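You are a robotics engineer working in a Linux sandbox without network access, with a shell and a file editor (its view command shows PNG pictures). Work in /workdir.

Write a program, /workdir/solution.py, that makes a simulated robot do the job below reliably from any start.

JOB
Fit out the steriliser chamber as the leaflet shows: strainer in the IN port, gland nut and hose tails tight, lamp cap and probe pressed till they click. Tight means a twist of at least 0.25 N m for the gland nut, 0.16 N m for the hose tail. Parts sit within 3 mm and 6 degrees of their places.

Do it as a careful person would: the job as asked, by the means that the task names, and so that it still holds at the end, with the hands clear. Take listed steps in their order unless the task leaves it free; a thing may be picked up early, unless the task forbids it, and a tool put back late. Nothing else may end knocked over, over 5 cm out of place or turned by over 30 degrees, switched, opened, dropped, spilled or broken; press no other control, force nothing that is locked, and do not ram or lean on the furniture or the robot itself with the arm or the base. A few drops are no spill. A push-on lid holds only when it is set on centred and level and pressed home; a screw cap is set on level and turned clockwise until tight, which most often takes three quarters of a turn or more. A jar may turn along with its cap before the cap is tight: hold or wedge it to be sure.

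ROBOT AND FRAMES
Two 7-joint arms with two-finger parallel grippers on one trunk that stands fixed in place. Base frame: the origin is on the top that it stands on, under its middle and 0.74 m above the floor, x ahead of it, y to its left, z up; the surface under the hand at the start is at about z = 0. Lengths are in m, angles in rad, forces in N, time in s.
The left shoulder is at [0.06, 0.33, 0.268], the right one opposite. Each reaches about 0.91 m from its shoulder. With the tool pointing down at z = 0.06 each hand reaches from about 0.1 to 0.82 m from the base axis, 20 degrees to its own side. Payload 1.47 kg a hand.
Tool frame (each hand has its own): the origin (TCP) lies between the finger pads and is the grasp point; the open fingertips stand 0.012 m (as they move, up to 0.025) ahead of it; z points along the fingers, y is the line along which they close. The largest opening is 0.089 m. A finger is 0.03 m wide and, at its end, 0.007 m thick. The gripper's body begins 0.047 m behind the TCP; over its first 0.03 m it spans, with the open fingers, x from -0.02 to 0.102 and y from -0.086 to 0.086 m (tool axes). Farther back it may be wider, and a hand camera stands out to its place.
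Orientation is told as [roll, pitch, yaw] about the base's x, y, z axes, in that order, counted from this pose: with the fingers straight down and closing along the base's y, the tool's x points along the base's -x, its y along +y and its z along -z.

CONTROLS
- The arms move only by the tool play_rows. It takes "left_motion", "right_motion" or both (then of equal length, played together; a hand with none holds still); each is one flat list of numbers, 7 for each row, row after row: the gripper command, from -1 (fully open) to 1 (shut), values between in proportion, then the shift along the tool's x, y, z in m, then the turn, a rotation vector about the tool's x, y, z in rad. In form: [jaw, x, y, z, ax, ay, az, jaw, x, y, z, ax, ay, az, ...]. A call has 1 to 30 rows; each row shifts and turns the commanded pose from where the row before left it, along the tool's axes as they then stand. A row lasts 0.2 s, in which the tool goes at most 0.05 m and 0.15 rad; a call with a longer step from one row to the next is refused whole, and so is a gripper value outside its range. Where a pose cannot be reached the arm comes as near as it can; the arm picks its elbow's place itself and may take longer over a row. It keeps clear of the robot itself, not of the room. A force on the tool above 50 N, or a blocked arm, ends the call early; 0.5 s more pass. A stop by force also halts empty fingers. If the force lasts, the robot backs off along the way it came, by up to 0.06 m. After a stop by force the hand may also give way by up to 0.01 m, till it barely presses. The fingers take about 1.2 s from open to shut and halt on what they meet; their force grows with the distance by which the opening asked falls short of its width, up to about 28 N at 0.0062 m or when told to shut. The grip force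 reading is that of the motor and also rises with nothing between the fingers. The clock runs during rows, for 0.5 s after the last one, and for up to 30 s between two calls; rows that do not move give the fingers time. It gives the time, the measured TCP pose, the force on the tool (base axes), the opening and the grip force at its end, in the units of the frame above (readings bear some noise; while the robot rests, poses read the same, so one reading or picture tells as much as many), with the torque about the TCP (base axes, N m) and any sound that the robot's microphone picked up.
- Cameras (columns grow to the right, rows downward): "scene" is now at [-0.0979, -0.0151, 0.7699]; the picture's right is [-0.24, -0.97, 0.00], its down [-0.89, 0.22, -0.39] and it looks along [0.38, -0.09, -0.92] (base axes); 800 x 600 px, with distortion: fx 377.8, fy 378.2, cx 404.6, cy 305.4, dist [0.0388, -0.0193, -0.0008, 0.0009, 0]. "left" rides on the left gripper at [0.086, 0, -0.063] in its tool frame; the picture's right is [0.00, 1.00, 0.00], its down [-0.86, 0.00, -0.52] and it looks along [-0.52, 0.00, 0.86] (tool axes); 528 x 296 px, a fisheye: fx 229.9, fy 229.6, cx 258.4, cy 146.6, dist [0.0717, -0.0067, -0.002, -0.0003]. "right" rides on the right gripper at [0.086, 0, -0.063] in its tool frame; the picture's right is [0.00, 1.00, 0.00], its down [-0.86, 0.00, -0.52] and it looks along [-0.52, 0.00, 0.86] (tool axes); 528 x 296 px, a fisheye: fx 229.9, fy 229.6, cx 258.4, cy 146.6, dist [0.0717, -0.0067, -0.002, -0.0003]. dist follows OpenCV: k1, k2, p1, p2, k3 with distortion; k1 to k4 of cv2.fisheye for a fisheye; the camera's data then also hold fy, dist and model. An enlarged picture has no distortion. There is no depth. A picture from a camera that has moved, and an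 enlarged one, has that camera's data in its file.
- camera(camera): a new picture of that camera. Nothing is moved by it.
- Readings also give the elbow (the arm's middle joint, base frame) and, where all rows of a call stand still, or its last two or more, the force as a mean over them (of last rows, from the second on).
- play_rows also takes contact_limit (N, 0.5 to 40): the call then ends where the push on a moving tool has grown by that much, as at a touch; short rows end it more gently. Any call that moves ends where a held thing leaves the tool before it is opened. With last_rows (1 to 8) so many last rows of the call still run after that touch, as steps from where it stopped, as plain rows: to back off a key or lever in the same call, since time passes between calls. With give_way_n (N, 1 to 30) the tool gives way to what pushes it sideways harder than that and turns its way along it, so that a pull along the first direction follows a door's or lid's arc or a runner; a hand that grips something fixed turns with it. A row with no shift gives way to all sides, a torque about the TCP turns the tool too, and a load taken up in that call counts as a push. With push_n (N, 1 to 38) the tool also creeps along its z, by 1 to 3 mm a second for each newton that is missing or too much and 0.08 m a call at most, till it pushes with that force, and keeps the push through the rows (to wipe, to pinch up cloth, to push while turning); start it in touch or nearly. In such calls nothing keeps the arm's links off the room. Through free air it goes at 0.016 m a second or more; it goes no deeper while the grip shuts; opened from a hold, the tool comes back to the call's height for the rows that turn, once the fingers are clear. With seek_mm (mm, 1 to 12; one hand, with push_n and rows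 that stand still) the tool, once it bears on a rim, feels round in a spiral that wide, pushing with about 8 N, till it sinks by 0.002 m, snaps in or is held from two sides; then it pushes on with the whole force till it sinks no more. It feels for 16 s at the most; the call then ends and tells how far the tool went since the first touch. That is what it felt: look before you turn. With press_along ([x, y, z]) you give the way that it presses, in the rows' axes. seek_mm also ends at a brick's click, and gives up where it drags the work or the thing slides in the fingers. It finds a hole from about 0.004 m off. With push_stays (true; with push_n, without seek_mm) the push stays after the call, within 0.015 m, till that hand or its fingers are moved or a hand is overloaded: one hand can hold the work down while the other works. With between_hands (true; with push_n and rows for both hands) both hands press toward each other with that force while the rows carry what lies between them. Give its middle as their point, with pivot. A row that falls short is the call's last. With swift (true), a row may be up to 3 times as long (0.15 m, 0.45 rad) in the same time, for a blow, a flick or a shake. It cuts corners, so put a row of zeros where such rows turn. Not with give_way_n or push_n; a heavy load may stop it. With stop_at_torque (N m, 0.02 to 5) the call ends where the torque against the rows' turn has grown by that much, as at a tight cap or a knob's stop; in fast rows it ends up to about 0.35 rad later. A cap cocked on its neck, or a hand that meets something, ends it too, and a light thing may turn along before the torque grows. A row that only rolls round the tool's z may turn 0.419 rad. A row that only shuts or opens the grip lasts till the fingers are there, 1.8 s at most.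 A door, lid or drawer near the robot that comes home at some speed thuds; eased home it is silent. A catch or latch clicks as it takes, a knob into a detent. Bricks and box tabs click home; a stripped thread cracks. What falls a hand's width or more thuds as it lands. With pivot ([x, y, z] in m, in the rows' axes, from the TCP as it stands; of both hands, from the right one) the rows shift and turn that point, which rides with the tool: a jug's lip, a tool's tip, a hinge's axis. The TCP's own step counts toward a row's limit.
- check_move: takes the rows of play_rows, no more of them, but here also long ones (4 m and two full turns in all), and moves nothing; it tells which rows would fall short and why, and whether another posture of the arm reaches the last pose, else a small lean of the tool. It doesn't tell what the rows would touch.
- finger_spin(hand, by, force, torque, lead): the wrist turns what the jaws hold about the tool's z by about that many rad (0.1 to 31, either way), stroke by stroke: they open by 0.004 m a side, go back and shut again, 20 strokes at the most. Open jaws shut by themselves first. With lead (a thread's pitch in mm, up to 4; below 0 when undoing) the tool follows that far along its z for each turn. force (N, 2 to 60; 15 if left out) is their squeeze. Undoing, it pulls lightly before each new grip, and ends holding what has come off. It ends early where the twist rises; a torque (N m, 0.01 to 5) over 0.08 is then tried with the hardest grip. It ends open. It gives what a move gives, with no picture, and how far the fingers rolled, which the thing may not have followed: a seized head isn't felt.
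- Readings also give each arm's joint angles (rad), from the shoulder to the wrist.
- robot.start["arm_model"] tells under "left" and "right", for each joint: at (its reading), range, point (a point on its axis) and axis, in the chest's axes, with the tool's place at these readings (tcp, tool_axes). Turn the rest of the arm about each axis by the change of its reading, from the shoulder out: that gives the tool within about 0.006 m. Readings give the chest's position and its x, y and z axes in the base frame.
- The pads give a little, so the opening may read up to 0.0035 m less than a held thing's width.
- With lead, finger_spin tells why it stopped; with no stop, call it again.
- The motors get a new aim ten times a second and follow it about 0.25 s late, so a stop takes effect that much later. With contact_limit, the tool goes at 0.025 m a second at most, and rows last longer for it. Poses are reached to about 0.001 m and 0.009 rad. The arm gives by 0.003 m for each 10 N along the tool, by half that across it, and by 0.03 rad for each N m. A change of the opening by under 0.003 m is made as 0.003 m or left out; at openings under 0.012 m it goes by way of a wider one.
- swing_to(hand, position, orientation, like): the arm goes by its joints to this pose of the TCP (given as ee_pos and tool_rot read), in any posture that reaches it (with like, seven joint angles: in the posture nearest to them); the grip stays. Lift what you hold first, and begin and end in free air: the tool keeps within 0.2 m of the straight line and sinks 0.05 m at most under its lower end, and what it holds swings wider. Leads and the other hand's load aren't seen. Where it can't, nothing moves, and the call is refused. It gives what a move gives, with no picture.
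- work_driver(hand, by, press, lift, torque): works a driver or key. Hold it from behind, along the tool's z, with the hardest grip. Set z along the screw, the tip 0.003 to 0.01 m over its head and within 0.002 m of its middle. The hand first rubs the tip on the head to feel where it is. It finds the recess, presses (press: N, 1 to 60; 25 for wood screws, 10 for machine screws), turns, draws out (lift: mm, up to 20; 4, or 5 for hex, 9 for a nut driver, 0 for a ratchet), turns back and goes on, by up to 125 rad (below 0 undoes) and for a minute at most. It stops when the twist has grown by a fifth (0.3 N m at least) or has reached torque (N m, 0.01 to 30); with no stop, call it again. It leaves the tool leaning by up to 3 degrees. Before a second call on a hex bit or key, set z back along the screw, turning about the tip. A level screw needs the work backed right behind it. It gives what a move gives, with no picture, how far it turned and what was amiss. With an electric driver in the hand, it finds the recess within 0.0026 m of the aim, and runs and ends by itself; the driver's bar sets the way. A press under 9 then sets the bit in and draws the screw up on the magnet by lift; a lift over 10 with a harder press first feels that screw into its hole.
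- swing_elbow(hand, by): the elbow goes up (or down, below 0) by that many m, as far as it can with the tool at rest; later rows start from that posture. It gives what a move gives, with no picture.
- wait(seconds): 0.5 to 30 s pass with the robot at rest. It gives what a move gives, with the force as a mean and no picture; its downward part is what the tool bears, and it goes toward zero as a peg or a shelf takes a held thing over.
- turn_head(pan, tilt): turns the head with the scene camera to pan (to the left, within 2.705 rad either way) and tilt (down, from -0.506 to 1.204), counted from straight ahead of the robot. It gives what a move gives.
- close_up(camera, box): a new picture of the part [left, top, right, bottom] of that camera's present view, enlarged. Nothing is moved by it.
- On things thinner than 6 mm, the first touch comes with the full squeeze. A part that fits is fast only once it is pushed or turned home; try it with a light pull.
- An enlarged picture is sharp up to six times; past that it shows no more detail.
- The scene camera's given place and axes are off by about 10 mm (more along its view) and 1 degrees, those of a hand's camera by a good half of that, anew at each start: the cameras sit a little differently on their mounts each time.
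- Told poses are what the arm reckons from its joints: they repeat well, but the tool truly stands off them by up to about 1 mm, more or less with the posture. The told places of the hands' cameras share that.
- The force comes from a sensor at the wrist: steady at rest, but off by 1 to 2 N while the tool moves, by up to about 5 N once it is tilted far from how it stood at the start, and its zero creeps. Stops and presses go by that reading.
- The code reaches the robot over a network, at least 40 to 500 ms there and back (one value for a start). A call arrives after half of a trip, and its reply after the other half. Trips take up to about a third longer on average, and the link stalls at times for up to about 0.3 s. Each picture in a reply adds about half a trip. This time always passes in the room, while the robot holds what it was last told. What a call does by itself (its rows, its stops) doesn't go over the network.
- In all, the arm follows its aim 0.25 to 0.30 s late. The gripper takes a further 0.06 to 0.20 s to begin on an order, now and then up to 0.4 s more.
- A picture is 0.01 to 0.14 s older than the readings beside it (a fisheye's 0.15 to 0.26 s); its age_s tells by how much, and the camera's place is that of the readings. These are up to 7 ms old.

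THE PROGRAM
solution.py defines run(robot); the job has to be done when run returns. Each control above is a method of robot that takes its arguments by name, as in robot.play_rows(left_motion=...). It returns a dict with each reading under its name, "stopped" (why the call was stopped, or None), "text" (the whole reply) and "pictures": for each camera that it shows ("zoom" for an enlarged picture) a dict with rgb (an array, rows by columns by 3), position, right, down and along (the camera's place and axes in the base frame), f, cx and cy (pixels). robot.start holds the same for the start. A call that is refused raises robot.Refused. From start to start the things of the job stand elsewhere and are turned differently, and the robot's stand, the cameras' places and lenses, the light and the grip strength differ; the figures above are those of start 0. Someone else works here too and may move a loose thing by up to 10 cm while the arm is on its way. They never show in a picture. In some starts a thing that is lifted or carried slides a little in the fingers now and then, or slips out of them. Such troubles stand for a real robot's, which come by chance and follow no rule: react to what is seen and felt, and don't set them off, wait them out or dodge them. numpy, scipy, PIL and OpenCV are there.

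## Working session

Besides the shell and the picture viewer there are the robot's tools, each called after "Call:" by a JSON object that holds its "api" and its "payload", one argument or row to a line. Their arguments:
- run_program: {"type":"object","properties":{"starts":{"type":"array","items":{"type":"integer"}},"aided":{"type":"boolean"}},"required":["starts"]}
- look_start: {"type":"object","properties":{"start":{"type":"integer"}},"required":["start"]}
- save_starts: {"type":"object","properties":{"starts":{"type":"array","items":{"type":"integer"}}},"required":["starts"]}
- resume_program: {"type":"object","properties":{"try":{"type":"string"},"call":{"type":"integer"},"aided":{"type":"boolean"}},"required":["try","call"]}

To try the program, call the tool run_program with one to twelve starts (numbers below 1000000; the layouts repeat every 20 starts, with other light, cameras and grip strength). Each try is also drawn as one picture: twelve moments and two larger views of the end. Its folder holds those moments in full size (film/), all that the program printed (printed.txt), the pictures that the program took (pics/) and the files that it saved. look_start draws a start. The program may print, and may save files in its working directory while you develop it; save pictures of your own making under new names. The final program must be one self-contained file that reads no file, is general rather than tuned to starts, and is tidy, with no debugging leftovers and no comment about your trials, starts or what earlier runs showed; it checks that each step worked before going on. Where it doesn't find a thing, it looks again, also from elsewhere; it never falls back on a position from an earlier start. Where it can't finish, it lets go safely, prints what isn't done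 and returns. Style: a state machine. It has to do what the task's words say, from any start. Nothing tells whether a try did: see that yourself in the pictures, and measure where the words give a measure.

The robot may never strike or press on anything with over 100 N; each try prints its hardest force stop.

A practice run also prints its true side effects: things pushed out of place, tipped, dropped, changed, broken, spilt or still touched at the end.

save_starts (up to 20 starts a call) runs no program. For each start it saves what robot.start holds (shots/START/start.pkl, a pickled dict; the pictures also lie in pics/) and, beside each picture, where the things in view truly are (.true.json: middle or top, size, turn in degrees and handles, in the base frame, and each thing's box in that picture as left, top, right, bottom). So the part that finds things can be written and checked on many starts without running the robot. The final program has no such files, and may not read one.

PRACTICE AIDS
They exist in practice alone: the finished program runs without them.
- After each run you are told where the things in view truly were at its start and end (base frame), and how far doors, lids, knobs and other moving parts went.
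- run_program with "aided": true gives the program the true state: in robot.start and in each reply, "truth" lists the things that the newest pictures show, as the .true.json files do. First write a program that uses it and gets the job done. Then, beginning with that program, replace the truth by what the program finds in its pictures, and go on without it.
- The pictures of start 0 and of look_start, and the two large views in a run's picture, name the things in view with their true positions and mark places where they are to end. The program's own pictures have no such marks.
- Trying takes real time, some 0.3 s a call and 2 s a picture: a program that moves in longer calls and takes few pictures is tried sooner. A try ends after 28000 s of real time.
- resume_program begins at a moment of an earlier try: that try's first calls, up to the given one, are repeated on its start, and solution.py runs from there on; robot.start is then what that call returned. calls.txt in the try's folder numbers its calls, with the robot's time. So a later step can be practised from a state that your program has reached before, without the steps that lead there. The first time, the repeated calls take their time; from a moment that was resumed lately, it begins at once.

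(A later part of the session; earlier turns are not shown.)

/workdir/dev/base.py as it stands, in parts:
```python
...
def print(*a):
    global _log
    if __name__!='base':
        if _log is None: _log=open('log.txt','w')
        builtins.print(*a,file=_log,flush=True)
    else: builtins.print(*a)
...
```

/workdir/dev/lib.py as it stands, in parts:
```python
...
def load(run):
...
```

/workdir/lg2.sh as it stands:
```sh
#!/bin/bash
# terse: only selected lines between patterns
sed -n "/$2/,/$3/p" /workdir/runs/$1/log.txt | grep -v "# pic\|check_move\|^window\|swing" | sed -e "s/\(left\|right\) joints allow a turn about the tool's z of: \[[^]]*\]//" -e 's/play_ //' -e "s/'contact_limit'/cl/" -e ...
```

View /workdir/pics/m.png

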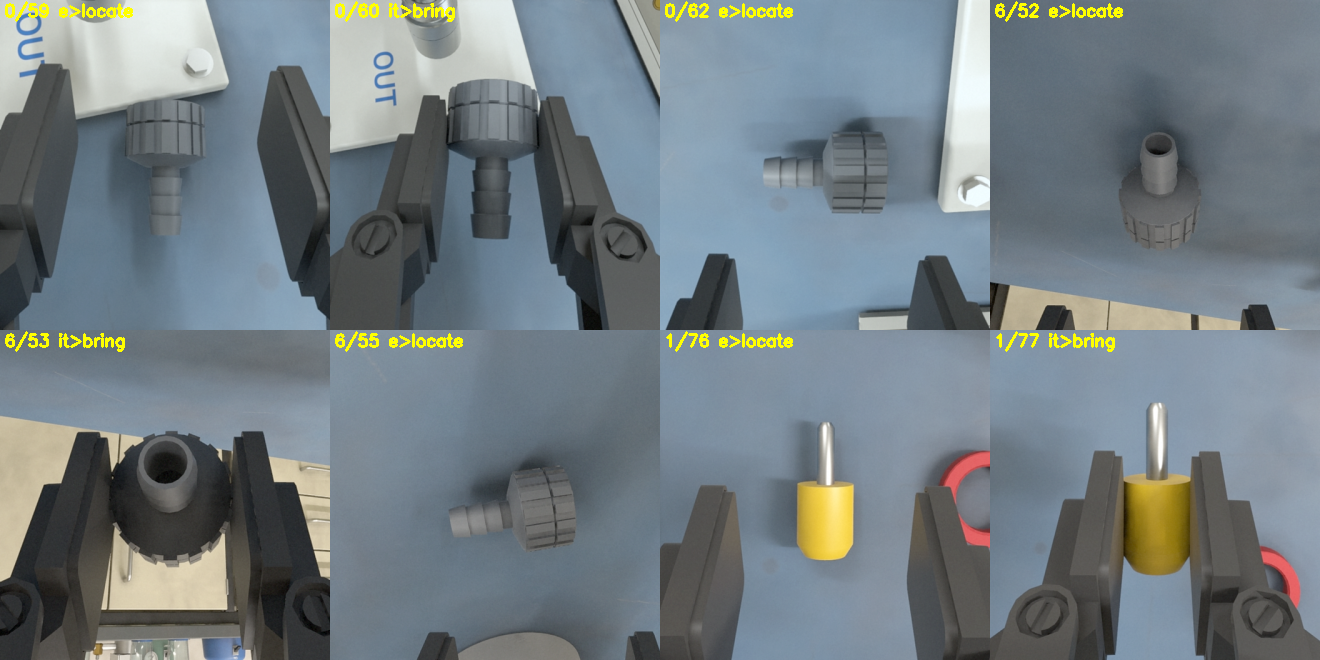

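```bash
cd /workdir && grep -oh "heard[^|]*" runs/01[23]*/log.txt | sort | uniq -c; grep -oh "stopped[^|]*" runs/01[23]*/log.txt | sed 's/row [0-9]*/row/' | sort | uniq -c | cut -c1-220; grep -h "push_n" runs/013*/log.txt | cut -c1-700 | head -2; python3 - <<'E'
import pickle
f=open('/workdir/runs/013_start3/pics.pkl','rb')
while True:
    try: p=pickle.load(f)
    except EOFError: break
print({k:v for k,v in p['state'].items() if not k.startswith(('left','right'))}, [k for k in p['state'] if k.startswith('left')])
E
./lg2.sh 013_start3 "CHECKPOINT in hose tail tight on OUT" "CHECKPOINT done" 170 | tail -22
```

```text
      5 heard: snap
      1 heard: thud
      1 heard: thud 
     30 stopped in row (left hand): TOUCH
      1 stopped in row (left hand): it sank and bears again, or is held from two sides; the commanded pose is now the measured one
      1 stopped in row (left hand): the held thing left the tool; the commanded pose is now the measured one
     42 stopped in row (right hand): TOUCH
      1 stopped in row (right hand): it sank and bears again, or is held from two sides; the commanded pose is now the measured one
      1 stopped in row (right hand): the force on the tool passed its limit at 50 N (the readings are from after the stop); the commanded pose is now the measured one
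      1 stopped in row (right hand): the held thing left the tool; the commanded pose is now the measured one
      1 stopped in row (right hand): the torque grew by the amount asked; the commanded pose is now the measured one
     10 stopped: it fell short
      1 stopped: stopped in row (left hand): the held thing left the tool; the commanded pose is now the measured one
      1 stopped: stopped in row (right hand): the force on the tool passed its limit at 50 N (the readings are from after the stop); the commanded pose is now the measured one
      1 stopped: stopped in row (right hand): the held thing left the tool; the commanded pose is now the measured one
     10 stopped: {stopped}")
  # 209 288.4 play_ l (2, [0.0, 0.0, 0.0], [0.0, 0.0, 0.0]) {'push_n': 8, 'seek_mm': 4, 'press_along': [0.0010724343692609147, -0.00029417887357712066, 0.999999381671466]} p [321.2, 60.9, 81.2] [-0.003, -0.003, -2.092] F [-0.3, 0.1, 0.8] T [0.0, -0.01, 0.0] w 0.0119 18.2 left joints allow a turn about the tool's z of: [4.887, -1.222] | the left tool went since the first touch: [-0.0013, 0.0015, -0.0201] | stopped in row 2 (left hand): it sank and bears again, or is held from two sides; the commanded pose is now the measured one
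  # 292 406.1 play_ r (2, [0.0, 0.0, 0.0], [0.0, 0.0, 0.0]) {'push_n': 8, 'seek_mm': 4, 'press_along': [-0.0023059716094677705, -0.0006032633262608198, 0.9999971592801128]} p [320.1, 8.5, 81.0] [0.001, 0.003, -1.581] F [-0.1, 0.2, 0.4] T [0.04, 0.01, 0.0] w 0.0115 18.8 right joints allow a turn about the tool's z of: [3.665, -2.443] | the right tool went since the first touch: [-0.0018, -0.0014, -0.0199] | stopped in row 2 (right hand): it sank and bears again, or is held from two sides; the commanded pose is now the measured one
{'stopped': None, 'time': 876.1, 'chest position': [0.0001, -0.0003, 0.2679], 'chest axes': [[1.0, 0.0, 0.0], [0.0, 1.0, 0.0], [0.0, 0.0, 1.0]], 'head pan, tilt': [-0.169, 1.114], '2.18 times; it has an f, cx and cy of its own': '', '2.80 times; it has an f, cx and cy of its own': '', '1.78 times; it has an f, cx and cy of its own': '', '3.66 times; it has an f, cx and cy of its own': '', '2.89 times; it has an f, cx and cy of its own': '', 'every row is in reach': '', '2.53 times; it has an f, cx and cy of its own': '', '2.60 times; it has an f, cx and cy of its own': '', 'stopped in row 23 (left hand)': "the force on the tool changed by as much as was asked; the commanded pose now lies on the row's line, as far along as the tool got", '4.12 times; it has an f, cx and cy of its own': '', '4.92 times; it has an f, cx and cy of its own': '', '4.68 times; it has an f, cx and cy of its own': '', '4.25 times; it has an f, cx and cy of its own': '', 'taken': '', '3.36 times; it has an f, cx and cy of its own': '', '2.62 times; it has an f, cx and cy of its own': '', '1.94 times; it has an f, cx and cy of its own': '', '2.07 times; it has an f, cx and cy of its own': '', '2.16 times; it has an f, cx and cy of its own': '', 'stopped in row 6 (left hand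)': "the force on the tool changed by as much as was asked; the commanded pose now lies on the row's line, as far along as the tool got", '3.21 times; it has an f, cx and cy of its own': '', 'stopped in row 2 (left hand)': "the force on the tool changed by as much as was asked; the commanded pose now lies on the row's line, as far along as the tool got", '3.16 times; it has an f, cx and cy of its own': '', '3.13 times; it has an f, cx and cy of its own': '', '4.00 times; it has an f, cx and cy of its own': '', '3.89 times; it has an f, cx and cy of its own': '', '3.12 times; it has an f, cx and cy of its own': '', '2.21 times; it has an f, cx and cy of its own': '', '2.39 times; it has an f, cx and cy of its own': '', '2.54 times; it has an f, cx and cy of its own': '', 'stopped in row 6 (right hand)': "the force on the tool changed by as much as was asked; the commanded pose now lies on the row's line, as far along as the tool got", '3.04 times; it has an f, cx and cy of its own': '', 'stopped in row 7 (right hand)': "the force on the tool changed by as much as was asked; the commanded pose now lies on the row's line, as far along as the tool got", '5.24 times; it has an f, cx and cy of its own': '', '4.70 times; it has an f, cx and cy of its own': '', '3.42 times; it has an f, cx and cy of its own': '', '3.58 times; it has an f, cx and cy of its own': '', '3.59 times; it has an f, cx and cy of its own': '', '4.41 times; it has an f, cx and cy of its own': '', '2.56 times; it has an f, cx and cy of its own': '', '3.29 times; it has an f, cx and cy of its own': '', 'stopped in row 5 (right hand)': "the force on the tool changed by as much as was asked; the commanded pose now lies on the row's line, as far along as the tool got", '2.95 times; it has an f, cx and cy of its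 own': '', '2.25 times; it has an f, cx and cy of its own': '', '1.84 times; it has an f, cx and cy of its own': '', 'stopped in row 2 (right hand)': "the force on the tool changed by as much as was asked; the commanded pose now lies on the row's line, as far along as the tool got", '2.87 times; it has an f, cx and cy of its own': '', '3.69 times; it has an f, cx and cy of its own': '', '2.83 times; it has an f, cx and cy of its own': '', '3.61 times; it has an f, cx and cy of its own': ''} ['left_ee_pos', 'left_tool_rot', 'left_contact_force', 'left_wrist_torque', 'left_grip_width', 'left_finger_force', 'left_joint angles', 'left_elbow', 'left_mean force', "left joints allow a turn about the tool's z of", 'left hand out of reach, approached as far as the arm can']
 # 479 804.1 r grip {'stop_at_torque': 0.125} p [369.7,-150.2,117.0] [0.003,0.004,0.211] F [0.2,-0.9,0.7] T [0.15,0.05,0.0] w 0.0312 15.8 
turned 11.9
 # 480 805.6 r grip p [369.7,-150.2,116.9] [0.003,0.004,0.211] F [0.2,-0.9,0.4] T [0.14,0.05,-0.01] w 0.0404 0.0 
 # 481 806.8 r grip p [369.7,-150.2,116.9] [0.003,0.004,0.211] F [0.3,-0.8,0.4] T [0.13,0.06,-0.01] w 0.0404 0.0 
 # 482 808.8 r grip p [369.7,-150.2,116.9] [0.003,0.004,0.211] F [0.2,-0.9,0.5] T [0.14,0.06,0.02] w 0.0312 16.5 
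 # 483 809.9 r grip {'stop_at_torque': 0.125} p [369.7,-150.2,116.9] [0.003,0.004,0.211] F [0.1,-0.8,0.6] T [0.11,0.04,0.02] w 0.0312 16.6 
turned 11.9
 # 484 811.3 r grip p [369.7,-150.2,116.9] [0.003,0.004,0.211] F [0.1,-0.9,0.4] T [0.14,0.04,0.0] w 0.0404 0.0 
 # 485 812.5 r grip p [369.7,-150.2,116.9] [0.003,0.004,0.211] F [0.1,-0.7,0.4] T [0.11,0.03,-0.01] w 0.0404 0.0 
 # 486 814.6 r grip p [369.7,-150.2,116.9] [0.003,0.003,0.213] F [0.2,-0.8,0.6] T [0.13,0.06,0.01] w 0.0312 16.2 
 # 487 816.0 r grip {'stop_at_torque': 0.125} p [369.7,-150.2,116.9] [0.003,0.003,0.213] F [0.2,-1.0,0.7] T [0.14,0.04,0.01] w 0.0312 15.9 
turned 11.9
 # 488 817.4 r grip p [369.7,-150.2,116.9] [0.003,0.003,0.213] F [0.2,-0.9,0.4] T [0.14,0.04,0.0] w 0.0404 0.1 
 # 489 818.5 r grip p [369.7,-150.2,116.9] [0.003,0.003,0.213] F [0.2,-0.8,0.4] T [0.12,0.05,0.0] w 0.0404 0.1 
 # 490 820.6 r grip p [369.7,-150.2,116.9] [0.003,0.003,0.213] F [0.2,-1.0,0.5] T [0.15,0.05,0.0] w 0.0312 16.5 
 # 491 821.7 r grip {'stop_at_torque': 0.125} p [369.7,-150.2,116.9] [0.003,0.003,0.213] F [0.1,-0.9,0.5] T [0.14,0.04,0.01] w 0.0312 16.3 
turned 11.9
FOOT [-2.2 1.4 89.1]
 # 492 823.3 r grip p [369.7,-150.2,116.8] [0.003,0.003,0.213] F [0.1,-0.8,0.5] T [0.11,0.03,-0.01] w 0.0404 0.1 
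 # 493 824.6 r (2,[0.1,0.0,-30.0]) p [370.5,-149.5,147.3] [-0.002,0.0,0.215] F [0.2,-0.5,-0.1] T [0.08,0.02,0.0] w 0.0404 0.1 
TRUE {'name': 'hose tail','centre': [0.37,-0.15,0.107],'yaw': 59.0,'tilt': 0,'foot_top_z': [0.084,0.13]}
CHECKPOINT done hose tail tight on OUT 495
```

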